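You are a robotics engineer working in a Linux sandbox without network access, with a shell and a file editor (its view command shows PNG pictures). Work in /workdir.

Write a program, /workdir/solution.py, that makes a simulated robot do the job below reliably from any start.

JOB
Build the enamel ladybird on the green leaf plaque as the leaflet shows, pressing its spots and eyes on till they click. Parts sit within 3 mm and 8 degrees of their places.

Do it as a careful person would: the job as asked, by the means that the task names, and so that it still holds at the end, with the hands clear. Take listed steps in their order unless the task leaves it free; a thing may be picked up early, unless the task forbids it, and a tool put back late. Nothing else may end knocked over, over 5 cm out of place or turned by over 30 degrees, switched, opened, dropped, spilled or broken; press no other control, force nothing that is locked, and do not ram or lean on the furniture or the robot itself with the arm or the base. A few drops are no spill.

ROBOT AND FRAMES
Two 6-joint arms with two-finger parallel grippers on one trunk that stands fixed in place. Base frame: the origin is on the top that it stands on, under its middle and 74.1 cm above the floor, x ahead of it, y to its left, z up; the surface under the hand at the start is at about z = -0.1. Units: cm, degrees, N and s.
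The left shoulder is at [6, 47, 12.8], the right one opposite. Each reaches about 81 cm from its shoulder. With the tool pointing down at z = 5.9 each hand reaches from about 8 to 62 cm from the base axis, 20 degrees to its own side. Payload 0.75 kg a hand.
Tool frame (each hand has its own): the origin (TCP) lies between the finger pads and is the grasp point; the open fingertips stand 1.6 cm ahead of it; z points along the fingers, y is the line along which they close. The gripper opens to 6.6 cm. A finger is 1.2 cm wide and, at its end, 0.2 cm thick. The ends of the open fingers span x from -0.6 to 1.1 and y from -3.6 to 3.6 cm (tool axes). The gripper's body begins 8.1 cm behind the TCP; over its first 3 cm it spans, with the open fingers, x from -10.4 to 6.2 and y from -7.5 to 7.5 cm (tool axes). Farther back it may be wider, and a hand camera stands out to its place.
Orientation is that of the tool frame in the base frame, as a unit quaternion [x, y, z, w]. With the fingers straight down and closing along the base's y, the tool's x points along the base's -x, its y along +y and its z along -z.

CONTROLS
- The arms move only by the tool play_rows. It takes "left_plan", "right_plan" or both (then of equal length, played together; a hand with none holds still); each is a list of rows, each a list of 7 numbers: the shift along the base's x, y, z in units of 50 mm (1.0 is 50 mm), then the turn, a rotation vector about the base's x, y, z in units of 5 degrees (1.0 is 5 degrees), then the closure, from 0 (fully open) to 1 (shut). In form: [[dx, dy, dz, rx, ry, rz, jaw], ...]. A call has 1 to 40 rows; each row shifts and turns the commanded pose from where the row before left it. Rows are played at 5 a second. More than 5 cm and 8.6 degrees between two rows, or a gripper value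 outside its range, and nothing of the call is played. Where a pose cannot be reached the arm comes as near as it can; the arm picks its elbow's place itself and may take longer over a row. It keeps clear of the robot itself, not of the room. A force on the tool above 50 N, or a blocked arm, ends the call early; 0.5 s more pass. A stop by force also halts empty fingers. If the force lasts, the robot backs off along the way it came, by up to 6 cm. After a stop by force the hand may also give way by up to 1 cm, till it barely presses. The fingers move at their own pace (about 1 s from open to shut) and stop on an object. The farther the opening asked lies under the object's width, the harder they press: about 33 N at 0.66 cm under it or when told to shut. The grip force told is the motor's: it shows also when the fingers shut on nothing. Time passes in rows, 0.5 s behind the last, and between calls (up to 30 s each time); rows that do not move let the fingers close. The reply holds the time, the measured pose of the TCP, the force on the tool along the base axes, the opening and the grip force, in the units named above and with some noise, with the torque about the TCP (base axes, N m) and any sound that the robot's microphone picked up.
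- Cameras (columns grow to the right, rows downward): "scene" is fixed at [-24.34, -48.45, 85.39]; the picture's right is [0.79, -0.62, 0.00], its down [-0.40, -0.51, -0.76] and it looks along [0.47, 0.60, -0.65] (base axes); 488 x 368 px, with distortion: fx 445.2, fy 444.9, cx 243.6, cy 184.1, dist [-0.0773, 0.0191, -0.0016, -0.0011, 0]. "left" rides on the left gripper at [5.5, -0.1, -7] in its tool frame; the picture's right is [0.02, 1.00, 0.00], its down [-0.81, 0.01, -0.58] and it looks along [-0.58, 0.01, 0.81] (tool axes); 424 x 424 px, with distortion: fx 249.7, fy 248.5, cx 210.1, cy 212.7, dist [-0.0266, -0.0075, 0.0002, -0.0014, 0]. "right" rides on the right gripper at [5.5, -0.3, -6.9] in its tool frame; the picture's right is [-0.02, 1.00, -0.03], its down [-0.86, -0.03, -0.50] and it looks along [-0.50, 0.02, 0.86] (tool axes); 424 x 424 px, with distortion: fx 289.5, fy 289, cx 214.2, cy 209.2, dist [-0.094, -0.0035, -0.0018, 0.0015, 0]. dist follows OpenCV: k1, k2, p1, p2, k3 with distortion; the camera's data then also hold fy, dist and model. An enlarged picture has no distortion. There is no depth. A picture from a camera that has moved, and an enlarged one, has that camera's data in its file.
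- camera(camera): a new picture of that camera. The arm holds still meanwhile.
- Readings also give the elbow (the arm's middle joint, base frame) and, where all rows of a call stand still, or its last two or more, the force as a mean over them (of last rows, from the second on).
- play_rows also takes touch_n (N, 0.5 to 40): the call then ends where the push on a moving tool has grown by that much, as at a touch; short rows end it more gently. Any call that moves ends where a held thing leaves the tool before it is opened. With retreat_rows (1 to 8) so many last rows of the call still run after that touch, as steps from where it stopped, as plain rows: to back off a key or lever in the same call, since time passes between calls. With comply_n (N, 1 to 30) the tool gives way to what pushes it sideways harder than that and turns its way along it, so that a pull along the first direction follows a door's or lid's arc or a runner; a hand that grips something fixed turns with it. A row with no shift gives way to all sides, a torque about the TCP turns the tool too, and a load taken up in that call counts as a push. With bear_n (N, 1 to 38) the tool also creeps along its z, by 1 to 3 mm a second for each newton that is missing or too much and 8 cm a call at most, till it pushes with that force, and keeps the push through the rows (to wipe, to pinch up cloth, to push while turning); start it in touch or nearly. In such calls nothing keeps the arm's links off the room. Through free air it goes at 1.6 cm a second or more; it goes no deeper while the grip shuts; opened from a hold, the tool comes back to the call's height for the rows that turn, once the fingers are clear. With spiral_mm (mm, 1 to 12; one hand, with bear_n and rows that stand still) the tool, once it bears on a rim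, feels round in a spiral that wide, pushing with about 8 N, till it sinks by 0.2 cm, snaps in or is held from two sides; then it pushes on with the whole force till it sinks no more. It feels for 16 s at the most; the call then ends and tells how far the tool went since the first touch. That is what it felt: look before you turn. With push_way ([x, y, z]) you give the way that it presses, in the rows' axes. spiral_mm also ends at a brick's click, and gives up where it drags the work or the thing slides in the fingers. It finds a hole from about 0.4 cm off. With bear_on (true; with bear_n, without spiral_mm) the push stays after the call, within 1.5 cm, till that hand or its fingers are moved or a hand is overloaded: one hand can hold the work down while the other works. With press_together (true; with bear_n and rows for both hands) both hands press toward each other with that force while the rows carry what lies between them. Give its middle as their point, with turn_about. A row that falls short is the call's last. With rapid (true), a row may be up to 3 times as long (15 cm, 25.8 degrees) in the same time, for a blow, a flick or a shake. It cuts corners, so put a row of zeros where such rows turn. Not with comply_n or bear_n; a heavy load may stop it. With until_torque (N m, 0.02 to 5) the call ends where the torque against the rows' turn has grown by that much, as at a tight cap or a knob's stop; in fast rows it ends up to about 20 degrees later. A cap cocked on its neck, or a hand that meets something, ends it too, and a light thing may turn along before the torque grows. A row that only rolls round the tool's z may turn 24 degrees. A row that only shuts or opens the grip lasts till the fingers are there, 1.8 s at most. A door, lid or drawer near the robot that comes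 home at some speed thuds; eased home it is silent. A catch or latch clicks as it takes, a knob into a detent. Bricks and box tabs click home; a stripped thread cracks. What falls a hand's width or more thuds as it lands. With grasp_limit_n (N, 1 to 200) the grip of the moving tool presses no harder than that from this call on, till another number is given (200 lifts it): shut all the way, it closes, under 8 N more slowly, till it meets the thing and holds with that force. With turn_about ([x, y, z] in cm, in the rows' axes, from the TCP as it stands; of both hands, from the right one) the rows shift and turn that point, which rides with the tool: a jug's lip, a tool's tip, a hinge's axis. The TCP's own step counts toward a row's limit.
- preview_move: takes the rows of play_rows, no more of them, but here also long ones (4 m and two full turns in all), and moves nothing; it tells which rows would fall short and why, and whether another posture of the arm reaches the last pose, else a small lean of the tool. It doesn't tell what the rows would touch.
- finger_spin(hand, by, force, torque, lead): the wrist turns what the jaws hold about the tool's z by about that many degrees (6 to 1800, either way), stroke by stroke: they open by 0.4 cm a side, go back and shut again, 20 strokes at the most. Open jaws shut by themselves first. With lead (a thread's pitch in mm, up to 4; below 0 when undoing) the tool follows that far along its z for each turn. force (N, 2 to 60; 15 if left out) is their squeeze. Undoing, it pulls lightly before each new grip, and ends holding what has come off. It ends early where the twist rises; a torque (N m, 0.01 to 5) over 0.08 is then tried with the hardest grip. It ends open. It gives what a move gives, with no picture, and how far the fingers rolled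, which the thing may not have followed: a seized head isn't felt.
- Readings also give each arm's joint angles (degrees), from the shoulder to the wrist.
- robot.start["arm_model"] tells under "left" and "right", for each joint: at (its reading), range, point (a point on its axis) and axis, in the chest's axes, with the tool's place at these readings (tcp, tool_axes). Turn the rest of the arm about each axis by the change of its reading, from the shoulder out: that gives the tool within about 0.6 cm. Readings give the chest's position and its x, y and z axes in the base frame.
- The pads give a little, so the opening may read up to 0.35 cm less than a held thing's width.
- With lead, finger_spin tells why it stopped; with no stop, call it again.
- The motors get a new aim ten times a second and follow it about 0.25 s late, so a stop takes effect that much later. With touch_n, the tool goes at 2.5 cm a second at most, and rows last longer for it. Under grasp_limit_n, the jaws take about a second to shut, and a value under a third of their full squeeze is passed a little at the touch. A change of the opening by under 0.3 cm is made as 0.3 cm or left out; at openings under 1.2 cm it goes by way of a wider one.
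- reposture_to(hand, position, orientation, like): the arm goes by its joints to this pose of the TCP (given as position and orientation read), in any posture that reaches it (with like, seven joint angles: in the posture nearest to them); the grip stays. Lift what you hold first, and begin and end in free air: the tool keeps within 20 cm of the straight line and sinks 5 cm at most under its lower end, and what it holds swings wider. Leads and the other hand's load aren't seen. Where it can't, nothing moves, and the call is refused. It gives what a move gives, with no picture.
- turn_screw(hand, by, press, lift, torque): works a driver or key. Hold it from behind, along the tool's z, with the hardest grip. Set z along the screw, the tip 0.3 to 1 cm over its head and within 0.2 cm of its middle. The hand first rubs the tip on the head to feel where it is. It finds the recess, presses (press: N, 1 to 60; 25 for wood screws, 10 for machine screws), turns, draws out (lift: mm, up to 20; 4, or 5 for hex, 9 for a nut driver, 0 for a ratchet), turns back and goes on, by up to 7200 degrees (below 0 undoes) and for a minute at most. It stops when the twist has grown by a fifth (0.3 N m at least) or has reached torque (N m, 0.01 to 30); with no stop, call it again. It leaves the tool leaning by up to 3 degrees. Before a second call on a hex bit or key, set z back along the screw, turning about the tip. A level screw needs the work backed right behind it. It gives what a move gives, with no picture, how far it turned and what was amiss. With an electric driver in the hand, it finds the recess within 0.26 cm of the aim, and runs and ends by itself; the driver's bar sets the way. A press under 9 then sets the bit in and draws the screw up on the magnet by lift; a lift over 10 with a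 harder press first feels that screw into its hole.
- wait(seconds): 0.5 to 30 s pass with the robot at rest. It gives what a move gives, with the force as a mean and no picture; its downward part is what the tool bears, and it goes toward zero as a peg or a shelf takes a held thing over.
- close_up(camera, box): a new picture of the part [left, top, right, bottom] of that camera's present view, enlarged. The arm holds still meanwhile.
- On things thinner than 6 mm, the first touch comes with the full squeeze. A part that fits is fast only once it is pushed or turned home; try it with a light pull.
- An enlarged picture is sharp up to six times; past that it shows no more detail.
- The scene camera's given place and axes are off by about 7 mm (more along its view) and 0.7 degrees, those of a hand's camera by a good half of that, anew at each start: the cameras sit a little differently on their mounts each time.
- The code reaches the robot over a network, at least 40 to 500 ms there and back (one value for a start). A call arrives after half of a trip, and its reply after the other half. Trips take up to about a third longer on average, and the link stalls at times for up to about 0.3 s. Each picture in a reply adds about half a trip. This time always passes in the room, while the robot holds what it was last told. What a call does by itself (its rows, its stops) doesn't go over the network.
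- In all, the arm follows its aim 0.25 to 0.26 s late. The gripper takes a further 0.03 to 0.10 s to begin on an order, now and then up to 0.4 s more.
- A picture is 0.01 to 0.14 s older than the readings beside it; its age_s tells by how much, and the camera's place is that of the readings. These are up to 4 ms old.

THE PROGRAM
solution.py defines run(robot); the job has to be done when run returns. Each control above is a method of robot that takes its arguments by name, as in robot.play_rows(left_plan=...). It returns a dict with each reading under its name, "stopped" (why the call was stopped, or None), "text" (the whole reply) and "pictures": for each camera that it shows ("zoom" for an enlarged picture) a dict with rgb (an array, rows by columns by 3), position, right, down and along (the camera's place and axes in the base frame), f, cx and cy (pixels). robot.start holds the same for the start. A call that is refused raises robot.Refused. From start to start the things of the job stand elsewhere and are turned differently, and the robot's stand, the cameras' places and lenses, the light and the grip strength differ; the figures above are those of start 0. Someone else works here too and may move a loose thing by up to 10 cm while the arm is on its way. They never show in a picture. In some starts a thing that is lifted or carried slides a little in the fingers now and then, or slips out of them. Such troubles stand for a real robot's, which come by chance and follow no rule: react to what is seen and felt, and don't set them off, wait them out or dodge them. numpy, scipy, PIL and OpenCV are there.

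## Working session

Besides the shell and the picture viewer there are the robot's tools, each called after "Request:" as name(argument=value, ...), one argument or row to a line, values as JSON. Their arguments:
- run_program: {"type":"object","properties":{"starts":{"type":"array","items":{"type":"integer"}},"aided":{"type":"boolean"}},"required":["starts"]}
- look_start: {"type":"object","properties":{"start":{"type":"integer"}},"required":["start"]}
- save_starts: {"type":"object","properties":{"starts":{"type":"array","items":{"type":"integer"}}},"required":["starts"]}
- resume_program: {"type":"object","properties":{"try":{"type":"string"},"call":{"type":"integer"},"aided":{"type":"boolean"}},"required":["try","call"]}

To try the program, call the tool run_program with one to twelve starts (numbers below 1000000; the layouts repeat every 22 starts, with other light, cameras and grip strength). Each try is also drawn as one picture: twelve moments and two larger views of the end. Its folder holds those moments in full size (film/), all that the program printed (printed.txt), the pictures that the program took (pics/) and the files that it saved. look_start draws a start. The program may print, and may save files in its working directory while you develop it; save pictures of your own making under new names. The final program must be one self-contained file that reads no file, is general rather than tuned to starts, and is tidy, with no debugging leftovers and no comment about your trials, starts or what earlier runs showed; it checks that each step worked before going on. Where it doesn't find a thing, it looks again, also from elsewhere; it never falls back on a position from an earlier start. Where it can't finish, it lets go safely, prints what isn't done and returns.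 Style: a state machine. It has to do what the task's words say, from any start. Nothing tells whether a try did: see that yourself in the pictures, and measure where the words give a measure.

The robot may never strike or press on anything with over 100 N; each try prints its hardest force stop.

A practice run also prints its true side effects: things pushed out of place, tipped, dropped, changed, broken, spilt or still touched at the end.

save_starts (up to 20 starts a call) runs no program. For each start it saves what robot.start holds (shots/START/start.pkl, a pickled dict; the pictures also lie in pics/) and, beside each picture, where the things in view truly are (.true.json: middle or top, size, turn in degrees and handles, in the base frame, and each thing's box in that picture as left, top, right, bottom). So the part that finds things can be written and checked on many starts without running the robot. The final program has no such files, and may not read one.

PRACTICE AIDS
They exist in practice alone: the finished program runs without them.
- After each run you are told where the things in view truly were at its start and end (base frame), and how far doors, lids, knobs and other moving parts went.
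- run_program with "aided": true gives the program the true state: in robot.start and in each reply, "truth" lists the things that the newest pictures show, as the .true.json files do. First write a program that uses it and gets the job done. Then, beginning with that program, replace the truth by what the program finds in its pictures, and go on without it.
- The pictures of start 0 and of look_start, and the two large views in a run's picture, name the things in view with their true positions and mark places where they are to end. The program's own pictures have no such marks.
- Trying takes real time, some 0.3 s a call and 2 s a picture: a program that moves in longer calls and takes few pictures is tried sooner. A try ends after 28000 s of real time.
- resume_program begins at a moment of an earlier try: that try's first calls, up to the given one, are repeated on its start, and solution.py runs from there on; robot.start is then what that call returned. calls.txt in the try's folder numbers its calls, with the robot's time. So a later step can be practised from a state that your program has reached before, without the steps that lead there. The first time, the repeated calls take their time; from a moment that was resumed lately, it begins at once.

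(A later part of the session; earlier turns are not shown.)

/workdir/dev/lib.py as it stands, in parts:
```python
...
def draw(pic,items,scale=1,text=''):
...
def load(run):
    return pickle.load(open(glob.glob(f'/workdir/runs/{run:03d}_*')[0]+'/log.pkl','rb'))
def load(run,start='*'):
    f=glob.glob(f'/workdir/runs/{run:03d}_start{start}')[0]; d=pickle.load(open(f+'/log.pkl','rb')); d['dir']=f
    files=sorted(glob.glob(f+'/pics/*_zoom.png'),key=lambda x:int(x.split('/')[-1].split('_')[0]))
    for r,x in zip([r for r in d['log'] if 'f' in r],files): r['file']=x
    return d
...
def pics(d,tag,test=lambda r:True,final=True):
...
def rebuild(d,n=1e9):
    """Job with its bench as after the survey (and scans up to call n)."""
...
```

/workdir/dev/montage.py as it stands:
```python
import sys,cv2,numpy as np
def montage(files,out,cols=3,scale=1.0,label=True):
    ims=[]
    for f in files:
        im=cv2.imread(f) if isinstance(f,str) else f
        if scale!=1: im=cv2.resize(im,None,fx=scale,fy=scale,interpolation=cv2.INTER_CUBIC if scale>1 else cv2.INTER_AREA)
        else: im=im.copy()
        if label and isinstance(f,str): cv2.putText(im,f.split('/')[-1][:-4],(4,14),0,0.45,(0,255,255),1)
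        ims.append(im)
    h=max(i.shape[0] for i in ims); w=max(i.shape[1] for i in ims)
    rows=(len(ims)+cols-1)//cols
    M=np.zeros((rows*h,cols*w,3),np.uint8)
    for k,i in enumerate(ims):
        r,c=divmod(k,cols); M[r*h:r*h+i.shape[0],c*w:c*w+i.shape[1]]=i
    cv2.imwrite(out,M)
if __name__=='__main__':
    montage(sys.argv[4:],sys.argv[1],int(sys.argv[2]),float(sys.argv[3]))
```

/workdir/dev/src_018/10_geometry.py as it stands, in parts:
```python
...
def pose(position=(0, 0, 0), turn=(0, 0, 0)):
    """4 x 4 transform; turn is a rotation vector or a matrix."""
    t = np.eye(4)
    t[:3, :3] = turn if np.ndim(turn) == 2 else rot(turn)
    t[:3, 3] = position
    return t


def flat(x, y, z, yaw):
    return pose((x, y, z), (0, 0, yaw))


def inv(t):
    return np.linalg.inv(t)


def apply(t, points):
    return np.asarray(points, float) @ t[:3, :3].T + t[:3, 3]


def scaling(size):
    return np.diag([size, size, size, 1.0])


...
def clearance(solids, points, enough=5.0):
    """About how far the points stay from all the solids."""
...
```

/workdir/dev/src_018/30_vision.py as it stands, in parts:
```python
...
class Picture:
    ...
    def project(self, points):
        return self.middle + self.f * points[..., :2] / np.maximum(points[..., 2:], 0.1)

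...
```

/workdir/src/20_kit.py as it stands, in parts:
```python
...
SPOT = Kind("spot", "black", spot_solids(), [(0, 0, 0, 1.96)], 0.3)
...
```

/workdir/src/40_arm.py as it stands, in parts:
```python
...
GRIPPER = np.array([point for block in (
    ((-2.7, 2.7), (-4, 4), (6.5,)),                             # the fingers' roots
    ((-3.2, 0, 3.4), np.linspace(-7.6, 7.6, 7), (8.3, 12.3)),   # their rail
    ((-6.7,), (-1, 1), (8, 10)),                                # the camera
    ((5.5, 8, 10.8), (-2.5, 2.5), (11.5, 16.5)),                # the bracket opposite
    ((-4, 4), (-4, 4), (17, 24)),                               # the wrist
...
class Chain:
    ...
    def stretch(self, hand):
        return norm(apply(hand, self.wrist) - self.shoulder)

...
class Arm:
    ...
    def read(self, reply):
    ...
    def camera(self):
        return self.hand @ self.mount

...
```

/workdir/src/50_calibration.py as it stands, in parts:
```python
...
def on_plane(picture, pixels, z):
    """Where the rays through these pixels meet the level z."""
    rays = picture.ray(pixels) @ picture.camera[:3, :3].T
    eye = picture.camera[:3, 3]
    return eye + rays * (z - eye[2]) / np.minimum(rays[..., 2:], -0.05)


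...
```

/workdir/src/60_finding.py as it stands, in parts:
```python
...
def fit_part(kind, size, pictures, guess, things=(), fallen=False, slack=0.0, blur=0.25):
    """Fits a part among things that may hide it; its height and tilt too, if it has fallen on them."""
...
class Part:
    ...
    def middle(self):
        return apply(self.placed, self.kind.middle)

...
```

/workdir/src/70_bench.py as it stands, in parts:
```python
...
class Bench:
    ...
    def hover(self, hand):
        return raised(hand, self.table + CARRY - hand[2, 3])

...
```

Request:
run_program(
  starts=[109,113,115,118,119,120,121,122,123,124,125,126],
)

```text
start 109: the program ran to its end; ended at 1427 s after 766 calls; force stops 0; side effects: none; picture: runs/021_start109/film.png
truly, at the start (base frame, cm): leaf plaque middle [39.1, 9.7, 1.2], turned -108.0 degrees; ladybird leg middle [31.9, 44.9, 0.0], turned 2.0 degrees; ladybird leg middle [36.1, 41.3, 0.0], turned 25.0 degrees; ladybird leg middle [36.9, 34.4, 0.0], turned 7.0 degrees; ladybird leg middle [48.9, 25.9, 0.0], turned -16.0 degrees; ladybird leg middle [60.7, 33.6, 0.0], turned 10.0 degrees; ladybird leg middle [41.4, 44.3, 0.0], turned 160.0 degrees; ladybird feeler middle [51.4, 32.1, 0.0], turned -156.0 degrees; ladybird feeler middle [36.2, 27.5, 0.0], turned 25.0 degrees; right wing case middle [20.2, -10.4, 0.0], turned -135.0 degrees; left wing case middle [32.1, -19.1, 0.0], turned -103.0 degrees; ladybird collar middle [34.5, -10.5, 0.0], turned 98.0 degrees; ladybird head middle [40.4, -10.0, 0.0], turned 74.0 degrees; ladybird spot middle [21.7, 40.6, 0.1], turned 113.0 degrees; ladybird spot middle [19.8, 30.4, 0.1], turned 34.0 degrees; ladybird spot middle [40.9, -21.9, 0.1],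 turned 73.0 degrees
truly, at the end (base frame, cm): leaf plaque middle [39.1, 9.7, 1.2], turned -108.0 degrees; ladybird leg middle [38.7, 16.6, 0.8], turned 72.0 degrees; ladybird leg middle [34.4, 16.9, 0.8], turned 102.0 degrees; ladybird leg middle [42.2, 14.7, 0.8], turned 43.0 degrees; ladybird leg middle [38.6, 3.7, 0.8], turned -81.0 degrees; ladybird leg middle [31.0, 6.7, 0.8], turned -138.0 degrees; ladybird leg middle [34.6, 4.4, 0.8], turned -109.0 degrees; ladybird feeler middle [47.7, 9.1, 0.8], turned 7.0 degrees; ladybird feeler middle [36.2, 27.5, 0.0], turned 25.0 degrees; right wing case middle [20.2, -10.4, 0.0], turned -135.0 degrees; left wing case middle [32.1, -19.1, 0.0], turned -103.0 degrees; ladybird collar middle [34.5, -10.5, 0.0], turned 98.0 degrees; ladybird head middle [40.4, -10.0, 0.0], turned 74.0 degrees; ladybird spot middle [21.7, 40.6, 0.1], turned 113.0 degrees; ladybird spot middle [19.8, 30.4, 0.1], turned 34.0 degrees; ladybird spot middle [40.9, -21.9, 0.1], turned 73.0 degrees
153 search 0; 448 relocate 5; 480 relocate 5; 526 relocate 5; 656 search 7; 692 search 7; 728 search 7; 764 search 7; 764 give_up 7; Not done: 1 x feeler still to be fitted.
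Not done: 1 x left wing case still to be fitted.
Not done: 1 x right wing case still to be fitted.
Not done: 1 x collar still to be fitted.
Not done: 1 x head still to be fitted.
Not done: 6 x spot still to be fitted.
Not done: 2 x eye still to be fitted.
857s real

start 113: the program ran to its end; ended at 2226 s after 1677 calls; force stops 0; side effects: none; picture: runs/021_start113/film.png
truly, at the start (base frame, cm): leaf plaque middle [34.8, 13.9, 1.5], turned -119.0 degrees; ladybird leg middle [39.2, 46.0, 0.3], turned -39.0 degrees; ladybird leg middle [39.7, 41.0, 0.3], turned 10.0 degrees; ladybird leg middle [34.2, 36.6, 0.3], turned -40.0 degrees; ladybird leg middle [52.6, 26.6, 0.3], turned -11.0 degrees; ladybird leg middle [37.4, 30.7, 0.3], turned -14.0 degrees; ladybird leg middle [45.6, 35.4, 0.3], turned 1.0 degrees; ladybird feeler middle [45.4, 47.7, 0.3], turned -1.0 degrees; ladybird feeler middle [57.0, 44.7, 0.3], turned 0.0 degrees; right wing case middle [25.5, -4.9, 0.3], turned -104.0 degrees; left wing case middle [24.4, -14.8, 0.3], turned -104.0 degrees; ladybird collar middle [38.6, -15.7, 0.3], turned 87.0 degrees; ladybird head middle [37.6, -5.1, 0.3], turned 98.0 degrees; ladybird spot middle [50.2, 2.1, 0.5], turned 111.0 degrees; ladybird spot middle [57.9, -20.5, 0.5], turned 91.0 degrees; ladybird spot middle [27.0, 36.2, 0.5], turned 116.0 degrees
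truly, at the end (base frame, cm): leaf plaque middle [34.1, 14.5, 1.5], turned -120.0 degrees; ladybird leg middle [30.9, 22.5, 1.1], turned 90.0 degrees; ladybird leg middle [38.2, 18.9, 1.1], turned 33.0 degrees; ladybird leg middle [28.7, 10.1, 1.1], turned -119.0 degrees; ladybird leg middle [25.6, 13.1, 1.1], turned -149.0 degrees; ladybird leg middle [35.1, 21.3, 1.1], turned 60.0 degrees; ladybird leg middle [32.5, 8.8, 1.1], turned -89.0 degrees; ladybird feeler middle [42.5, 12.3, 1.1], turned -1.0 degrees; ladybird feeler middle [40.3, 8.4, 1.1], turned -58.0 degrees; right wing case middle [29.7, 13.8, 2.2], turned -119.0 degrees; left wing case middle [32.4, 18.6, 2.2], turned -120.0 degrees; ladybird collar middle [36.6, 13.0, 2.2], turned -120.0 degrees; ladybird head middle [39.2, 11.6, 2.2], turned -120.0 degrees; ladybird spot middle [29.7, 14.3, 3.4], turned 80.0 degrees; ladybird spot middle [32.8, 13.1, 3.4], turned 18.0 degrees; ladybird spot middle [27.3, 16.5, 3.4], turned -98.0 degrees
250 relocate 2; 928 press_top 12; 996 press_top 13; 1111 press_top 14; 1245 press_top 15; 1365 press_top 16; 1472 press_top 17; 1544 press_top 18; 1649 press_top 19; 2060s real

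start 115: the program ran to its end; ended at 2268 s after 1510 calls; force stops 0; side effects: none; picture: runs/021_start115/film.png
truly, at the start (base frame, cm): leaf plaque middle [36.9, 13.0, 1.8], turned -86.0 degrees; ladybird leg middle [34.8, 44.4, 0.5], turned -1.0 degrees; ladybird leg middle [33.5, 38.8, 0.5], turned -8.0 degrees; ladybird leg middle [34.6, 34.4, 0.5], turned 20.0 degrees; ladybird leg middle [48.8, 46.8, 0.5], turned -35.0 degrees; ladybird leg middle [43.9, 42.5, 0.5], turned 8.0 degrees; ladybird leg middle [47.1, 35.3, 0.5], turned -7.0 degrees; ladybird feeler middle [36.2, 27.9, 0.5], turned -7.0 degrees; ladybird feeler middle [47.8, 30.0, 0.5], turned 27.0 degrees; right wing case middle [28.0, -9.4, 0.5], turned -101.0 degrees; left wing case middle [24.7, -18.2, 0.5], turned -68.0 degrees; ladybird collar middle [44.6, -8.4, 0.5], turned -49.0 degrees; ladybird head middle [42.3, -25.0, 0.5], turned -125.0 degrees; ladybird spot middle [45.3, -2.7, 0.7], turned 79.0 degrees; ladybird spot middle [11.8, 31.2, 0.7], turned 83.0 degrees; ladybird spot middle [10.9, 24.4, 0.7], turned 105.0 degrees
truly, at the end (base frame, cm): leaf plaque middle [36.8, 13.2, 1.8], turned -86.0 degrees; ladybird leg middle [38.7, 7.3, 1.4], turned -58.0 degrees; ladybird leg middle [34.7, 6.3, 1.4], turned -84.0 degrees; ladybird leg middle [37.8, 19.4, 1.4], turned 66.0 degrees; ladybird leg middle [29.3, 18.4, 1.4], turned 124.0 degrees; ladybird leg middle [33.7, 19.8, 1.4], turned 94.0 degrees; ladybird leg middle [30.2, 7.1, 1.4], turned -116.0 degrees; ladybird feeler middle [45.5, 16.1, 1.4], turned 31.0 degrees; ladybird feeler middle [45.9, 11.4, 1.4], turned -24.0 degrees; right wing case middle [33.3, 10.1, 2.5], turned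 -86.0 degrees; left wing case middle [32.9, 15.8, 2.5], turned -86.0 degrees; ladybird collar middle [39.9, 13.4, 2.5], turned -86.0 degrees; ladybird head middle [42.9, 13.7, 2.5], turned -86.0 degrees; ladybird spot middle [36.5, 11.3, 3.8], turned 51.0 degrees; ladybird spot middle [29.4, 14.4, 3.8], turned 86.0 degrees; ladybird spot middle [36.2, 15.1, 3.8], turned 79.0 degrees
1893s real

start 118: the program ran to its end; ended at 1942 s after 1462 calls; force stops 0; side effects: none; picture: runs/021_start118/film.png
truly, at the start (base frame, cm): leaf plaque middle [33.6, 15.1, 1.2], turned -100.0 degrees; ladybird leg middle [45.5, 33.9, -0.1], turned -154.0 degrees; ladybird leg middle [31.1, 44.2, -0.1], turned -14.0 degrees; ladybird leg middle [33.4, 40.1, -0.1], turned 2.0 degrees; ladybird leg middle [44.8, 46.5, -0.1], turned 23.0 degrees; ladybird leg middle [35.2, 50.7, -0.1], turned -9.0 degrees; ladybird leg middle [33.9, 33.1, -0.1], turned 164.0 degrees; ladybird feeler middle [42.9, 38.9, -0.1], turned -171.0 degrees; ladybird feeler middle [45.8, 43.0, -0.1], turned -169.0 degrees; right wing case middle [21.0, -11.7, -0.1], turned -104.0 degrees; left wing case middle [27.5, -3.5, -0.1], turned -88.0 degrees; ladybird collar middle [44.6, -7.7, -0.1], turned -105.0 degrees; ladybird head middle [32.4, -13.7, -0.1], turned -121.0 degrees; ladybird spot middle [20.1, 39.2, 0.1], turned 127.0 degrees; ladybird spot middle [21.9, 44.3, 0.1], turned 91.0 degrees; ladybird spot middle [40.0, 1.6, 0.1], turned 100.0 degrees
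truly, at the end (base frame, cm): leaf plaque middle [33.6, 15.1, 1.2], turned -100.0 degrees; ladybird leg middle [32.2, 22.3, 0.8], turned 80.0 degrees; ladybird leg middle [34.0, 8.7, 0.8], turned -72.0 degrees; ladybird leg middle [36.2, 20.9, 0.8], turned 52.0 degrees; ladybird leg middle [29.8, 8.7, 0.8], turned -100.0 degrees; ladybird leg middle [27.5, 22.0, 0.8], turned 110.0 degrees; ladybird leg middle [25.5, 10.7, 0.8], turned -130.0 degrees; ladybird feeler middle [42.9, 15.9, 0.8], turned 18.0 degrees; ladybird feeler middle [42.1, 11.2, 0.8], turned -37.0 degrees; right wing case middle [29.4, 12.9, 1.9], turned -99.0 degrees; left wing case middle [30.4, 18.6, 1.9], turned -101.0 degrees; ladybird collar middle [36.8, 14.5, 1.9], turned -100.0 degrees; ladybird head middle [39.7, 13.9, 1.9], turned -100.0 degrees; ladybird spot middle [30.0, 18.2, 3.2], turned 158.0 degrees; ladybird spot middle [26.5, 18.0, 3.2], turned 29.0 degrees; ladybird spot middle [29.2, 13.3, 3.2], turned 70.0 degrees
963 press_top 12; 1040 press_top 13; 1110 press_top 14; 1237 press_top 15; 1357 press_top 16; 1381 search 17; 1427 search 17; 1435 search 17; 1460 search 17; 1460 give_up 17; Not done: 1 x spot still to be fitted.
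Not done: 2 x eye still to be fitted.
1593s real

start 119: the program ran to its end; ended at 2395 s after 1540 calls; force stops 0; side effects: none; picture: runs/021_start119/film.png
truly, at the start (base frame, cm): leaf plaque middle [30.9, 11.8, 1.0], turned -56.0 degrees; ladybird leg middle [31.9, 47.3, -0.3], turned -4.0 degrees; ladybird leg middle [43.3, 34.6, -0.3], turned -1.0 degrees; ladybird leg middle [31.8, 36.1, -0.3], turned -5.0 degrees; ladybird leg middle [43.7, 48.5, -0.3], turned 36.0 degrees; ladybird leg middle [41.0, 41.5, -0.3], turned 26.0 degrees; ladybird leg middle [40.9, 37.6, -0.3], turned 6.0 degrees; ladybird feeler middle [34.5, 32.2, -0.3], turned -8.0 degrees; ladybird feeler middle [29.5, 44.0, -0.3], turned 3.0 degrees; right wing case middle [26.6, -19.0, -0.2], turned -101.0 degrees; left wing case middle [25.9, -8.6, -0.2], turned -106.0 degrees; ladybird collar middle [37.3, -10.6, -0.2], turned -90.0 degrees; ladybird head middle [41.1, -15.2, -0.2], turned -106.0 degrees; ladybird spot middle [54.2, -5.6, -0.1], turned 136.0 degrees; ladybird spot middle [56.4, -12.1, -0.1], turned 113.0 degrees; ladybird spot middle [22.8, 42.0, -0.1], turned 63.0 degrees
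truly, at the end (base frame, cm): leaf plaque middle [30.9, 11.9, 1.0], turned -56.0 degrees; ladybird leg middle [35.3, 8.0, 0.6], turned -28.0 degrees; ladybird leg middle [28.4, 3.7, 0.6], turned -85.0 degrees; ladybird leg middle [22.4, 12.5, 0.6], turned 155.0 degrees; ladybird leg middle [32.4, 5.2, 0.6], turned -56.0 degrees; ladybird leg middle [25.2, 15.8, 0.6], turned 125.0 degrees; ladybird leg middle [28.8, 17.5, 0.6], turned 96.0 degrees; ladybird feeler middle [36.5, 18.4, 0.6], turned 62.0 degrees; ladybird feeler middle [39.1, 14.8, 0.6], turned 7.0 degrees; right wing case middle [29.5, 7.7, 1.7], turned -56.0 degrees; left wing case middle [26.6, 12.2, 1.7], turned -55.0 degrees; ladybird collar middle [33.3, 13.6, 1.7], turned -56.0 degrees; ladybird head middle [35.6, 15.2, 1.7], turned -55.0 degrees; ladybird spot middle [31.6, 10.2, 2.9], turned -131.0 degrees; ladybird spot middle [26.1, 6.7, 2.9], turned 83.0 degrees; ladybird spot middle [24.3, 9.3, 2.9], turned 37.0 degrees
1778s real

start 120: the program ran to its end; ended at 2738 s after 1793 calls; force stops 0; side effects: none; picture: runs/021_start120/film.png
truly, at the start (base frame, cm): leaf plaque middle [32.0, 14.9, 0.9], turned -110.0 degrees; ladybird leg middle [33.1, 48.8, -0.5], turned 15.0 degrees; ladybird leg middle [39.0, 43.3, -0.5], turned -30.0 degrees; ladybird leg middle [35.9, 37.5, -0.5], turned -4.0 degrees; ladybird leg middle [42.8, 48.7, -0.5], turned -35.0 degrees; ladybird leg middle [49.6, 41.5, -0.5], turned -3.0 degrees; ladybird leg middle [46.6, 33.1, -0.5], turned 11.0 degrees; ladybird feeler middle [33.2, 31.5, -0.5], turned 22.0 degrees; ladybird feeler middle [46.2, 28.0, -0.5], turned 40.0 degrees; right wing case middle [19.8, -5.4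, -0.4], turned -98.0 degrees; left wing case middle [20.2, -13.1, -0.4], turned -96.0 degrees; ladybird collar middle [30.3, -8.1, -0.4], turned -77.0 degrees; ladybird head middle [34.0, -17.0, -0.4], turned -76.0 degrees; ladybird spot middle [31.4, 42.4, -0.3], turned 108.0 degrees; ladybird spot middle [35.2, -8.7, -0.3], turned 70.0 degrees; ladybird spot middle [14.8, 30.2, -0.3], turned 111.0 degrees
truly, at the end (base frame, cm): leaf plaque middle [31.8, 15.1, 0.9], turned -110.0 degrees; ladybird leg middle [31.6, 22.2, 0.4], turned 71.0 degrees; ladybird leg middle [31.2, 9.0, 0.4], turned -82.0 degrees; ladybird leg middle [35.1, 20.2, 0.4], turned 43.0 degrees; ladybird leg middle [27.2, 22.6, 0.4], turned 100.0 degrees; ladybird leg middle [23.5, 12.2, 0.4], turned -139.0 degrees; ladybird leg middle [27.2, 9.7, 0.4], turned -109.0 degrees; ladybird feeler middle [40.8, 14.3, 0.4], turned 8.0 degrees; ladybird feeler middle [39.2, 10.0, 0.4], turned -48.0 degrees; right wing case middle [27.5, 13.7, 1.5], turned -109.0 degrees; left wing case middle [29.4, 18.9, 1.5], turned -110.0 degrees; ladybird collar middle [34.6, 14.1, 1.5], turned -110.0 degrees; ladybird head middle [37.4, 13.1, 1.5], turned -110.0 degrees; ladybird spot middle [32.1, 17.0, 2.8], turned 90.0 degrees; ladybird spot middle [30.8, 13.5, 2.8], turned 52.0 degrees; ladybird spot middle [25.7, 19.0, 2.8], turned 141.0 degrees
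148 search 0; 979 press_top 12; 1057 press_top 13; 1138 relocate 14; 1205 press_top 14; 1236 relocate 15; 1241 find_fallen 15; 1329 press_top 15; 1456 press_top 16; 1516 find_fallen 17; 1535 relocate 17; 1538 find_fallen 17; 1609 press_top 17; 1687 press_top 18; 2421s real

start 121: the program ran to its end; ended at 2419 s after 1548 calls; force stops 0; side effects: none; picture: runs/021_start121/film.png
truly, at the start (base frame, cm): leaf plaque middle [39.0, 14.3, 1.2], turned -81.0 degrees; ladybird leg middle [31.9, 46.7, -0.2], turned 15.0 degrees; ladybird leg middle [39.1, 31.3, -0.2], turned -15.0 degrees; ladybird leg middle [33.8, 38.5, -0.2], turned -19.0 degrees; ladybird leg middle [56.2, 49.7, -0.2], turned -40.0 degrees; ladybird leg middle [49.0, 43.3, -0.2], turned 5.0 degrees; ladybird leg middle [31.9, 29.2, -0.2], turned 171.0 degrees; ladybird feeler middle [35.2, 42.2, -0.2], turned -178.0 degrees; ladybird feeler middle [43.8, 33.7, -0.2], turned -6.0 degrees; right wing case middle [32.9, -17.2, -0.2], turned -88.0 degrees; left wing case middle [30.6, -4.7, -0.2], turned -67.0 degrees; ladybird collar middle [41.8, -7.0, -0.2], turned -89.0 degrees; ladybird head middle [44.1, -16.7, -0.2], turned -88.0 degrees; ladybird spot middle [28.8, 50.0, 0.0], turned 36.0 degrees; ladybird spot middle [26.1, 41.1, 0.0], turned 91.0 degrees; ladybird spot middle [59.8, -12.9, 0.0], turned 71.0 degrees
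truly, at the end (base frame, cm): leaf plaque middle [38.7, 14.6, 1.2], turned -82.0 degrees; ladybird leg middle [32.3, 7.7, 0.7], turned -110.0 degrees; ladybird leg middle [39.3, 21.2, 0.7], turned 70.0 degrees; ladybird leg middle [36.9, 7.2, 0.7], turned -83.0 degrees; ladybird leg middle [30.5, 19.5, 0.7], turned 128.0 degrees; ladybird leg middle [41.1, 8.6, 0.7], turned -54.0 degrees; ladybird leg middle [34.9, 21.2, 0.7], turned 98.0 degrees; ladybird feeler middle [48.3, 13.6, 0.7], turned -20.0 degrees; ladybird feeler middle [47.5, 18.4, 0.7], turned 37.0 degrees; right wing case middle [35.4, 11.1, 1.9], turned -82.0 degrees; left wing case middle [34.4, 17.1, 1.9], turned -82.0 degrees; ladybird collar middle [42.0, 15.1, 1.9], turned -81.0 degrees; ladybird head middle [45.1, 15.5, 1.9], turned -82.0 degrees; ladybird spot middle [38.0, 16.5, 3.2], turned 14.0 degrees; ladybird spot middle [30.9, 15.3, 3.2], turned 99.0 degrees; ladybird spot middle [38.6, 12.6, 3.2], turned -161.0 degrees
1199 press_top 15; 1932s real

start 122: the program ran to its end; ended at 2147 s after 1506 calls; force stops 0; side effects: none; picture: runs/021_start122/film.png
truly, at the start (base frame, cm): leaf plaque middle [33.1, 20.4, 1.0], turned -93.0 degrees; ladybird leg middle [40.0, 51.2, -0.3], turned 12.0 degrees; ladybird leg middle [31.6, 46.6, -0.3], turned 4.0 degrees; ladybird leg middle [29.8, 40.4, -0.3], turned 15.0 degrees; ladybird leg middle [55.4, 37.9, -0.3], turned 17.0 degrees; ladybird leg middle [44.9, 46.7, -0.3], turned 14.0 degrees; ladybird leg middle [41.4, 39.6, -0.3], turned -16.0 degrees; ladybird feeler middle [28.5, 34.6, -0.3], turned -12.0 degrees; ladybird feeler middle [43.5, 33.4, -0.3], turned -14.0 degrees; right wing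 case middle [18.2, -14.9, -0.3], turned -122.0 degrees; left wing case middle [21.4, 0.5, -0.3], turned -110.0 degrees; ladybird collar middle [35.0, -6.5, -0.3], turned -82.0 degrees; ladybird head middle [33.6, -16.5, -0.3], turned -66.0 degrees; ladybird spot middle [33.6, 53.2, -0.1], turned 107.0 degrees; ladybird spot middle [55.7, -15.5, -0.1], turned 136.0 degrees; ladybird spot middle [14.9, 33.3, -0.1], turned 78.0 degrees
truly, at the end (base frame, cm): leaf plaque middle [33.1, 20.4, 1.0], turned -93.0 degrees; ladybird leg middle [26.4, 26.5, 0.6], turned 117.0 degrees; ladybird leg middle [30.2, 13.7, 0.6], turned -93.0 degrees; ladybird leg middle [35.0, 26.5, 0.6], turned 58.0 degrees; ladybird leg middle [25.8, 15.2, 0.6], turned -123.0 degrees; ladybird leg middle [34.3, 14.1, 0.6], turned -65.0 degrees; ladybird leg middle [30.8, 27.4, 0.6], turned 87.0 degrees; ladybird feeler middle [42.0, 17.5, 0.6], turned -32.0 degrees; ladybird feeler middle [42.2, 22.3, 0.6], turned 24.0 degrees; right wing case middle [29.3, 17.7, 1.7], turned -92.0 degrees; left wing case middle [29.7, 23.4, 1.7], turned -93.0 degrees; ladybird collar middle [36.3, 20.2, 1.7], turned -93.0 degrees; ladybird head middle [39.3, 20.1, 1.7], turned -94.0 degrees; ladybird spot middle [32.8, 22.4, 3.0], turned 72.0 degrees; ladybird spot middle [32.6, 18.5, 3.0], turned -108.0 degrees; ladybird spot middle [25.7, 19.1, 3.0], turned 44.0 degrees
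1659s real

start 123: the program ran to its end; ended at 2171 s after 1606 calls; force stops 0; side effects: none; picture: runs/021_start123/film.png
truly, at the start (base frame, cm): leaf plaque middle [33.6, 16.1, 1.7], turned -67.0 degrees; ladybird leg middle [42.9, 48.7, 0.4], turned -23.0 degrees; ladybird leg middle [34.6, 40.5, 0.4], turned 11.0 degrees; ladybird leg middle [39.2, 35.6, 0.4], turned -1.0 degrees; ladybird leg middle [47.4, 28.3, 0.4], turned -177.0 degrees; ladybird leg middle [54.1, 38.8, 0.4], turned -17.0 degrees; ladybird leg middle [48.0, 32.6, 0.4], turned -12.0 degrees; ladybird feeler middle [39.6, 31.8, 0.4], turned 0.0 degrees; ladybird feeler middle [49.6, 48.4, 0.4], turned 150.0 degrees; right wing case middle [33.0, -17.9, 0.4], turned -52.0 degrees; left wing case middle [32.3, -4.6, 0.4], turned -69.0 degrees; ladybird collar middle [44.3, -18.6, 0.4], turned -89.0 degrees; ladybird head middle [41.7, -8.6, 0.4], turned -93.0 degrees; ladybird spot middle [18.6, 36.0, 0.6], turned 141.0 degrees; ladybird spot middle [17.1, 30.2, 0.6], turned 127.0 degrees; ladybird spot middle [26.9, 40.6, 0.6], turned 112.0 degrees
truly, at the end (base frame, cm): leaf plaque middle [24.9, 13.1, 1.7], turned -68.0 degrees; ladybird leg middle [20.0, 18.3, 1.3], turned 112.0 degrees; ladybird leg middle [16.5, 15.6, 1.3], turned 142.0 degrees; ladybird leg middle [24.1, 19.1, 1.3], turned 84.0 degrees; ladybird leg middle [28.5, 8.1, 1.3], turned -40.0 degrees; ladybird leg middle [20.6, 5.4, 1.3], turned -98.0 degrees; ladybird leg middle [25.0, 6.0, 1.3], turned -67.0 degrees; ladybird feeler middle [32.2, 18.5, 1.3], turned 51.0 degrees; ladybird feeler middle [33.8, 14.3, 1.3], turned -5.0 degrees; right wing case middle [22.6, 9.1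, 2.4], turned -67.0 degrees; left wing case middle [20.5, 14.3, 2.4], turned -68.0 degrees; ladybird collar middle [27.8, 14.2, 2.4], turned -68.0 degrees; ladybird head middle [30.5, 15.3, 2.4], turned -68.0 degrees; ladybird spot middle [19.0, 8.8, 3.6], turned 101.0 degrees; ladybird spot middle [20.5, 13.8, 3.6], turned 152.0 degrees; ladybird spot middle [23.8, 14.7, 3.6], turned 109.0 degrees
149 search 0; 203 follow_plaque 0; STOP 854 stopped in row 8 (right hand): the held thing left the tool; the commanded pose is now the measured one
854 lost 10; 856 find_fallen 10; 1719s real

start 124: the program ran to its end; ended at 2463 s after 1537 calls; force stops 0; side effects: none; picture: runs/021_start124/film.png
truly, at the start (base frame, cm): leaf plaque middle [33.9, 13.6, 1.7], turned -94.0 degrees; ladybird leg middle [28.8, 48.0, 0.3], turned 19.0 degrees; ladybird leg middle [29.3, 42.8, 0.3], turned -13.0 degrees; ladybird leg middle [28.3, 37.0, 0.3], turned 8.0 degrees; ladybird leg middle [44.0, 49.7, 0.3], turned -15.0 degrees; ladybird leg middle [37.3, 47.4, 0.3], turned -14.0 degrees; ladybird leg middle [37.3, 42.4, 0.3], turned -12.0 degrees; ladybird feeler middle [31.6, 31.4, 0.3], turned -2.0 degrees; ladybird feeler middle [48.0, 31.1, 0.3], turned -49.0 degrees; right wing case middle [34.6, -16.2, 0.4], turned -53.0 degrees; left wing case middle [27.3, -2.2, 0.4], turned -96.0 degrees; ladybird collar middle [43.0, -9.5, 0.4], turned -88.0 degrees; ladybird head middle [37.2, -5.4, 0.4], turned -82.0 degrees; ladybird spot middle [12.4, 33.2, 0.5], turned 54.0 degrees; ladybird spot middle [21.6, 33.6, 0.5], turned 132.0 degrees; ladybird spot middle [15.6, 30.0, 0.5], turned 147.0 degrees
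truly, at the end (base frame, cm): leaf plaque middle [33.8, 13.7, 1.7], turned -94.0 degrees; ladybird leg middle [26.5, 8.5, 1.2], turned -123.0 degrees; ladybird leg middle [30.8, 7.1, 1.2], turned -94.0 degrees; ladybird leg middle [35.7, 19.7, 1.2], turned 58.0 degrees; ladybird leg middle [27.2, 19.9, 1.2], turned 116.0 degrees; ladybird leg middle [31.7, 20.6, 1.2], turned 86.0 degrees; ladybird leg middle [35.0, 7.5, 1.2], turned -66.0 degrees; ladybird feeler middle [42.9, 15.4, 1.2], turned 24.0 degrees; ladybird feeler middle [42.6, 10.8, 1.2], turned -32.0 degrees; right wing case middle [30.0, 11.1, 2.4], turned -94.0 degrees; left wing case middle [30.4, 16.8, 2.4], turned -94.0 degrees; ladybird collar middle [37.0, 13.5, 2.4], turned -94.0 degrees; ladybird head middle [40.0, 13.3, 2.4], turned -94.0 degrees; ladybird spot middle [26.7, 15.8, 3.6], turned 20.0 degrees; ladybird spot middle [33.6, 15.6, 3.6], turned 129.0 degrees; ladybird spot middle [30.1, 16.4, 3.6], turned 173.0 degrees
155 search 0; 1845s real

start 125: the program ran to its end; ended at 2689 s after 1702 calls; force stops 0; side effects: none; picture: runs/021_start125/film.png
truly, at the start (base frame, cm): leaf plaque middle [36.1, 10.6, 1.8], turned -90.0 degrees; ladybird leg middle [36.8, 46.2, 0.4], turned -6.0 degrees; ladybird leg middle [35.0, 42.4, 0.4], turned 18.0 degrees; ladybird leg middle [35.3, 33.8, 0.4], turned -36.0 degrees; ladybird leg middle [37.9, 27.7, 0.4], turned 21.0 degrees; ladybird leg middle [52.1, 36.0, 0.4], turned -22.0 degrees; ladybird leg middle [49.8, 32.6, 0.4], turned -1.0 degrees; ladybird feeler middle [56.8, 41.4, 0.4], turned -6.0 degrees; ladybird feeler middle [48.7, 26.5, 0.4], turned 0.0 degrees; right wing case middle [26.0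, -17.3, 0.4], turned -93.0 degrees; left wing case middle [30.9, -7.3, 0.4], turned -115.0 degrees; ladybird collar middle [43.2, -9.4, 0.4], turned -100.0 degrees; ladybird head middle [37.2, -17.8, 0.4], turned -103.0 degrees; ladybird spot middle [16.6, 36.9, 0.6], turned 67.0 degrees; ladybird spot middle [27.9, 42.6, 0.6], turned 70.0 degrees; ladybird spot middle [20.5, 35.7, 0.6], turned 90.0 degrees
truly, at the end (base frame, cm): leaf plaque middle [36.0, 10.8, 1.8], turned -90.0 degrees; ladybird leg middle [37.5, 17.2, 1.3], turned 62.0 degrees; ladybird leg middle [37.6, 4.4, 1.3], turned -62.0 degrees; ladybird leg middle [33.2, 17.9, 1.3], turned 90.0 degrees; ladybird leg middle [28.6, 16.8, 1.3], turned 120.0 degrees; ladybird leg middle [28.6, 4.7, 1.3], turned -120.0 degrees; ladybird leg middle [33.2, 3.6, 1.3], turned -90.0 degrees; ladybird feeler middle [45.4, 13.3, 1.3], turned 27.0 degrees; ladybird feeler middle [45.4, 8.2, 1.3], turned -28.0 degrees; right wing case middle [32.1, 7.8, 2.5], turned -90.0 degrees; left wing case middle [32.1, 13.8, 2.5], turned -90.0 degrees; ladybird collar middle [39.3, 10.8, 2.5], turned -90.0 degrees; ladybird head middle [42.5, 10.7, 2.5], turned -90.0 degrees; ladybird spot middle [35.6, 8.7, 3.9], turned 39.0 degrees; ladybird spot middle [31.9, 13.3, 3.9], turned 39.0 degrees; ladybird spot middle [28.3, 12.5, 3.9], turned 90.0 degrees
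206 relocate 1; STOP 791 stopped in row 5 (right hand): the held thing left the tool; the commanded pose is now the measured one
791 lost 9; 793 find_fallen 9; 903 find_fallen 9; STOP 1024 stopped in row 21 (right hand): the held thing left the tool; the commanded pose is now the measured one
1025 lost 11; 1025 find_fallen 11; 2442s real

start 126: the program ran to its end; ended at 2100 s after 1439 calls; force stops 0; side effects: none; picture: runs/021_start126/film.png
truly, at the start (base frame, cm): leaf plaque middle [35.3, 21.0, 1.3], turned -101.0 degrees; ladybird leg middle [40.7, 56.0, -0.1], turned -7.0 degrees; ladybird leg middle [37.9, 48.1, -0.1], turned -30.0 degrees; ladybird leg middle [35.8, 43.4, -0.1], turned 10.0 degrees; ladybird leg middle [56.3, 45.7, -0.1], turned -36.0 degrees; ladybird leg middle [48.5, 46.7, -0.1], turned -5.0 degrees; ladybird leg middle [57.7, 39.0, -0.1], turned 3.0 degrees; ladybird feeler middle [35.7, 37.3, -0.1], turned -1.0 degrees; ladybird feeler middle [44.3, 36.3, -0.1], turned -10.0 degrees; right wing case middle [18.2, 5.7, 0.0], turned 84.0 degrees; left wing case middle [24.4, -6.9, 0.0], turned 73.0 degrees; ladybird collar middle [33.3, 2.1, 0.0], turned -108.0 degrees; ladybird head middle [35.6, -8.7, 0.0], turned -71.0 degrees; ladybird spot middle [22.5, 48.4, 0.1], turned 87.0 degrees; ladybird spot middle [51.7, -8.7, 0.1], turned 58.0 degrees; ladybird spot middle [27.9, 44.3, 0.1], turned 98.0 degrees
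truly, at the end (base frame, cm): leaf plaque middle [35.3, 21.0, 1.3], turned -101.0 degrees; ladybird leg middle [34.1, 28.4, 0.9], turned 78.0 degrees; ladybird leg middle [29.4, 28.2, 0.9], turned 107.0 degrees; ladybird leg middle [38.1, 26.9, 0.9], turned 50.0 degrees; ladybird leg middle [31.3, 14.7, 0.9], turned -101.0 degrees; ladybird leg middle [35.6, 14.5, 0.9], turned -73.0 degrees; ladybird leg middle [27.0, 16.6, 0.9], turned -131.0 degrees; ladybird feeler middle [43.9, 16.9, 0.9], turned -39.0 degrees; ladybird feeler middle [44.8, 21.6, 0.9], turned 17.0 degrees; right wing case middle [31.0, 18.9, 2.0], turned -102.0 degrees; left wing case middle [32.1, 24.6, 2.0], turned -101.0 degrees; ladybird collar middle [38.5, 20.4, 2.0], turned -101.0 degrees; ladybird head middle [41.6, 19.8, 2.0], turned -102.0 degrees; ladybird spot middle [28.2, 24.2, 3.4], turned 73.0 degrees; ladybird spot middle [34.5, 19.1, 3.4], turned 169.0 degrees; ladybird spot middle [35.3, 23.1, 3.4], turned 57.0 degrees
157 relocate 0; 1163 relocate 17; 1748s real
```

```bash
cd /workdir
grep -h "out of reach" runs/021_*/trace.txt | cut -c1-220 | head; echo; grep " scan sup" runs/021_start109/trace.txt | awk '{print $1,$4}' | tr '\n' ' '; echo; grep -A1 "search (17" runs/021_start118/trace.txt | head -3 | cut -c1-200; grep "^   2 \[" runs/021_start118/trace.txt | cut -c1-600 | sed -n '1p;$p'; grep "^   2 \[" runs/021_start109/trace.txt | cut -c1-600 | sed -n '1,2p'
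```

```text
  SOUND 451 left hand out of reach, approached as far as the arm can: row 20 (row 20: joint 5 at its end (1 is at the shoulder); short by 1.3 cm and 5.0 degrees)
  SOUND 1052 right hand out of reach, approached as far as the arm can: row 31 (row 31: joint 5 at its end (1 is at the shoulder); short by 0.7 cm and 5.0 degrees)
  SOUND 1158 right hand out of reach, approached as far as the arm can: row 27 (row 27: joint 5 at its end (1 is at the shoulder); short by 1.3 cm and 5.0 degrees)
  SOUND 1242 right hand out of reach, approached as far as the arm can: row 32 (row 32: joint 5 at its end (1 is at the shoulder); short by 0.4 cm and 3.0 degrees)
  SOUND 1209 right hand out of reach, approached as far as the arm can: row 30 (row 30: joint 5 at its end (1 is at the shoulder); short by 0.6 cm and 5.0 degrees)

#77 0.29/68 #79 0.35/66 #83 0.94/210 #83 0.60/220 #85 0.82/216 #85 0.52/209 #87 0.89/220 #87 0.63/211 #89 0.53/66 #95 0.87/69 #97 1.00/76 #99 0.90/68 #101 0.78/68 #105 0.91/219 #105 0.64/209 #107 0.62/79 #109 0.47/78 #113 0.89/210 #113 0.52/199 #115 0.91/210 #115 0.57/198 #117 0.83/196 #117 0.58/206 #128 0.99/247 #132 0.95/222 #134 0.98/219 #136 1.00/84 #138 0.86/73 #142 0.91/74 #148 0.98/221 #150 0.85/72 #152 0.40/81 #456 0.89/208 #456 0.55/195 #488 0.90/209 #488 0.54/196 #532 0.94/220 #532 0.57/177 #673 0.52/199 #673 0.49/184 #703 0.56/201 #703 0.50/190 #711 0.59/199 #711 0.53/190 #734 0.51/189 #734 0.59/203 #740 0.57/199 #740 0.53/186 
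[1381] 1492s search (17, 'spot')
  #1395 scan sup 0.52/77 x [1.13 1.05 0.  ]
--
   2 ['collar 45,-8 0.95', 'eye 20,33 1.00', 'eye 49,0 1.00', 'feeler 47,43 0.87', 'feeler 44,39 0.88', 'head 33,-14 0.95', 'left wing case 28,-4 1.00', 'leg 36,51 0.91', 'leg 34,40 0.94', 'leg 32,44 0.91', 'leg 46,46 0.88', 'leg 35,33 0.89', 'leg 46,34 0.92', 'right wing case 22,-12 0.98', 'spot 23,44 0.87', 'spot 21,39 0.92', 'spot 25,32 0.87', 'spot 41,1 0.81', 'spot 63,-6 0.79', 'spot 46,-18 0.80']
   2 ['eye 20,33 1.00', 'eye 49,0 1.00', 'spot 28,14 0.60']
   2 ['collar 34,-11 0.95', 'eye 27,36 1.00', 'eye 34,26 0.62', 'eye 37,-3 1.00', 'feeler 51,32 0.83', 'head 40,-10 0.98', 'left wing case 31,-19 0.98', 'leg 41,44 0.94', 'leg 36,41 0.82', 'leg 32,45 0.89', 'leg 37,34 0.91', 'leg 60,33 0.89', 'leg 48,26 0.91', 'right wing case 19,-11 0.99', 'spot 17,20 0.87', 'spot 19,30 0.90', 'spot 21,41 0.78', 'spot 47,-9 0.86', 'spot 49,-15 0.91', 'spot 40,-22 0.85']
   2 ['collar 34,-11 0.95', 'eye 27,36 1.00', 'eye 34,26 0.62', 'eye 37,-3 1.00', 'feeler 51,32 0.83', 'head 40,-10 0.98', 'left wing case 31,-19 0.98', 'leg 41,44 0.94', 'leg 36,41 0.82', 'leg 32,45 0.89', 'leg 37,34 0.91', 'leg 60,33 0.89', 'leg 48,26 0.91', 'right wing case 19,-11 0.99', 'spot 17,20 0.87', 'spot 19,30 0.90', 'spot 21,41 0.78', 'spot 47,-9 0.86', 'spot 49,-15 0.91', 'spot 40,-22 0.85']
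```

```bash
cd /workdir/dev && cat > t10.py <<'E'
import glob,re,sys,cv2,numpy as np
from montage import montage
run,who,lo,hi=int(sys.argv[1]),sys.argv[2],float(sys.argv[3]),float(sys.argv[4]); R=[]
for f in sorted(glob.glob(f'/workdir/runs/{run:03d}_*/trace.txt')):
    S={}
    for m in re.finditer(rf'#(\d+) {who} sup ([\d.]+)',open(f).read()): S.setdefault(int(m[1]),[]).append(float(m[2]))
    R+=[(max(v),min(v),f[:-9],n) for n,v in S.items()]
print(np.histogram([r[0] for r in R],np.arange(0,1.01,.05))[0]); print('limb margins',np.sort([r[0]-r[1] for r in R if r[0]>max(r[1],.6)])[:12].round(2))
ims=[]
for s,_,d,n in sorted(R):
    if lo<=s<hi:
        im=cv2.imread(f'{d}ov/{n:04d}{who}.png'); cv2.putText(im,f'{d[-4:-1]} {s}',(4,50),0,1,(0,255,255),2); ims.append(im)
print(len(ims)); montage(ims[:24],'/workdir/view/m.png',6,0.55)
E
python3 t10.py 21 scan 0.42 0.72
```

```text
[ 0  0  1  1  4  5  7  4  8  7 10 17  4 11  5 12 33 45 86 54]
limb margins [0.16 0.17 0.18 0.18 0.18 0.19 0.19 0.19 0.19 0.21 0.22 0.22]
56
```

View /workdir/view/m.png

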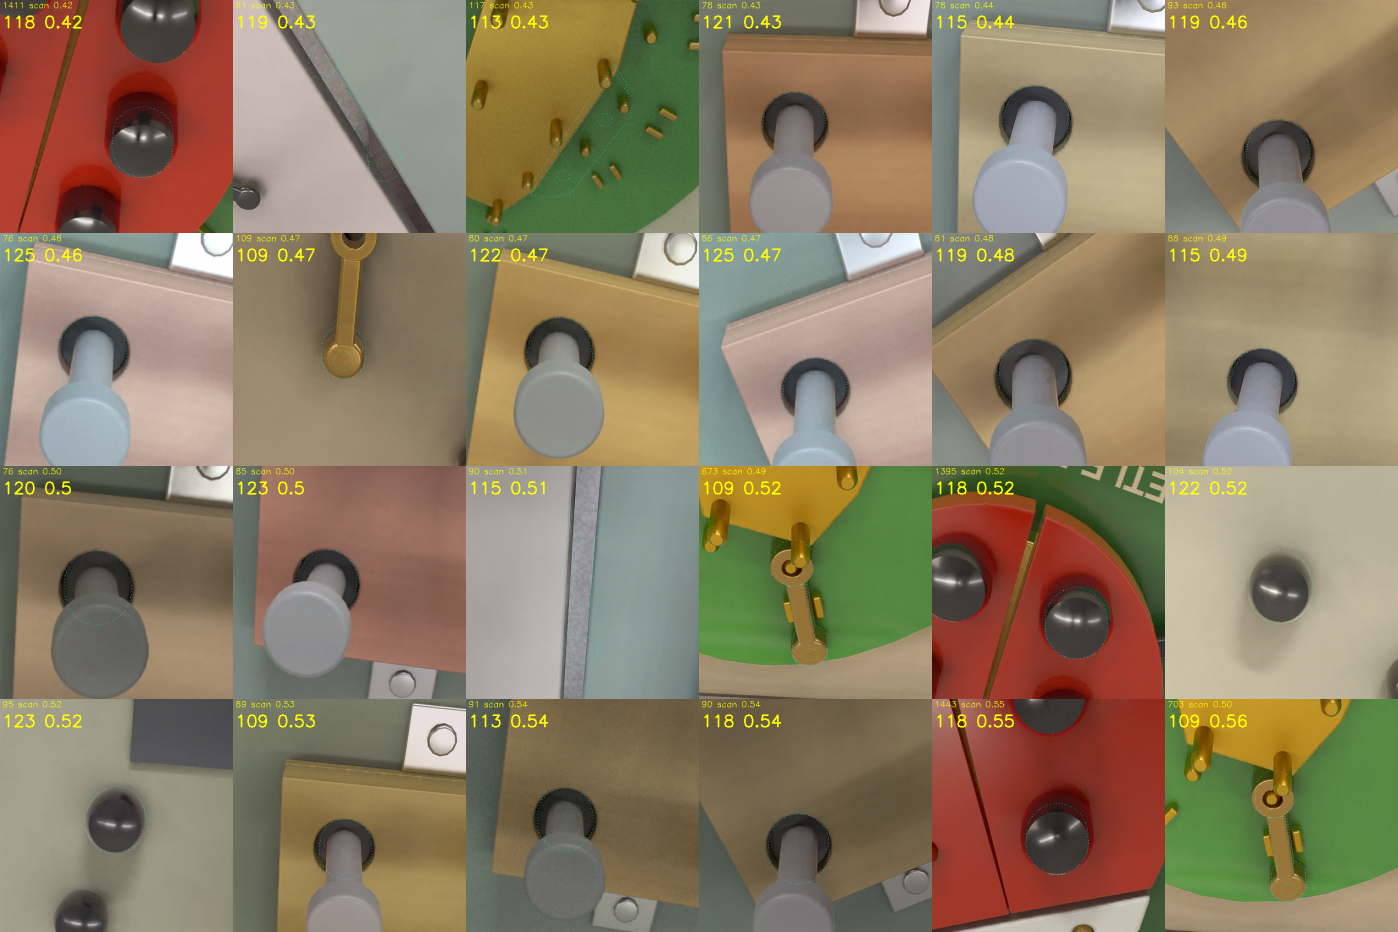

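```bash
cd /workdir/dev && cat > t9.py <<'E'
from lib import *
ims=[]
for st,n in((122,104),(123,95),(109,101),(109,99)):
    d=load(21,st); p=pics(d,'view',lambda r:r['n']==n)[0]; r=p.rec
    g=on_plane(p,np.array([212.,212]),r['table']+.7); f=fit_part(SPOT,r['size'],[p],flat(*g[:2],r['table'],0),slack=1.0)
    u=(p.project(apply(inv(p.camera)@f.pose,(0,0,.7)))*2).astype(int); print(f.support,p.camera[:3,3]-f.pose[:3,3])
    p.rgb=(255*(p.rgb/255.)**.7).astype(np.uint8)
    ims.append(draw(p,[(SPOT.solids,inv(p.camera)@f.pose@scaling(r['size']))],2)[u[1]-170:u[1]+170,u[0]-170:u[0]+170])
montage(ims,'/workdir/view/m.png',4)
d=load(21,118); job=rebuild(d,200); b=job.bench
for s in b.fixed[6:7]: print(s.points.round(1).tolist())
q=[q for q in b.loose if q.middle[0]>60][0]; print(q.middle); arm=b.right
for lean in (24,38,44,-24,-38,-44):
    o=[]
    for yaw in range(0,360,15):
        h=q.pose@flat(0,0,.5,yaw)@pose(turn=(0,lean,0))
        o.append((round(arm.chain.stretch(b.hover(h)),1),round(arm.chain.stretch(h),1),yaw,round(min(clearance(b.fixed,apply(t,GRIPPER)) for t in(h,b.hover(h))),1),round(apply(h,GRIPPER)[:,2].min()-b.table,1)))
    print(lean,[tuple(map(float,v)) for v in sorted(o)[:4]])
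E
python3 t9.py
```

```text
0.5189873417721519 [-5.69  -0.981 24.434]
0.5205479452054794 [-5.116  1.199 24.077]
0.7794117647058824 [-7.555 -4.283 22.937]
0.9264705882352942 [-7.372 -3.963 22.995]
[[53.5, -3.7, -0.9], [74.2, -3.4, -0.9], [73.5, 43.1, -0.9], [52.8, 42.8, -0.9], [72.2, -3.4, 31.4], [74.2, -3.4, 31.4], [73.5, 43.1, 31.4], [71.5, 43.1, 31.4]]
[63.011 -6.356 -0.177]
24 [(62.5, 61.3, 210.0, -1.1, 5.3), (62.6, 61.4, 225.0, -0.2, 5.3), (63.1, 61.9, 195.0, -2.0, 5.3), (63.3, 62.2, 240.0, -0.2, 5.3)]
38 [(57.5, 56.6, 210.0, 0.2, 2.9), (57.6, 56.7, 225.0, 1.0, 2.9), (58.5, 57.6, 195.0, -0.6, 2.9), (58.9, 58.0, 240.0, 2.0, 2.9)]
44 [(55.5, 54.8, 210.0, 0.6, 1.2), (55.7, 55.0, 225.0, 1.6, 1.2), (56.7, 55.9, 195.0, -0.5, 1.2), (57.2, 56.4, 240.0, 2.9, 1.2)]
-24 [(62.9, 61.8, 30.0, -1.9, 5.0), (63.0, 61.9, 45.0, -2.2, 5.0), (63.5, 62.3, 15.0, -2.1, 5.0), (63.8, 62.6, 60.0, -1.0, 5.0)]
-38 [(57.9, 57.0, 30.0, -0.1, 2.6), (58.1, 57.1, 45.0, 0.5, 2.6), (58.8, 57.9, 15.0, -0.6, 2.6), (59.3, 58.3, 60.0, 1.1, 2.6)]
-44 [(55.9, 55.1, 30.0, 0.6, 1.6), (56.1, 55.3, 45.0, 1.5, 1.6), (57.0, 56.3, 15.0, -0.5, 1.6), (57.5, 56.8, 60.0, 1.9, 1.6)]
```

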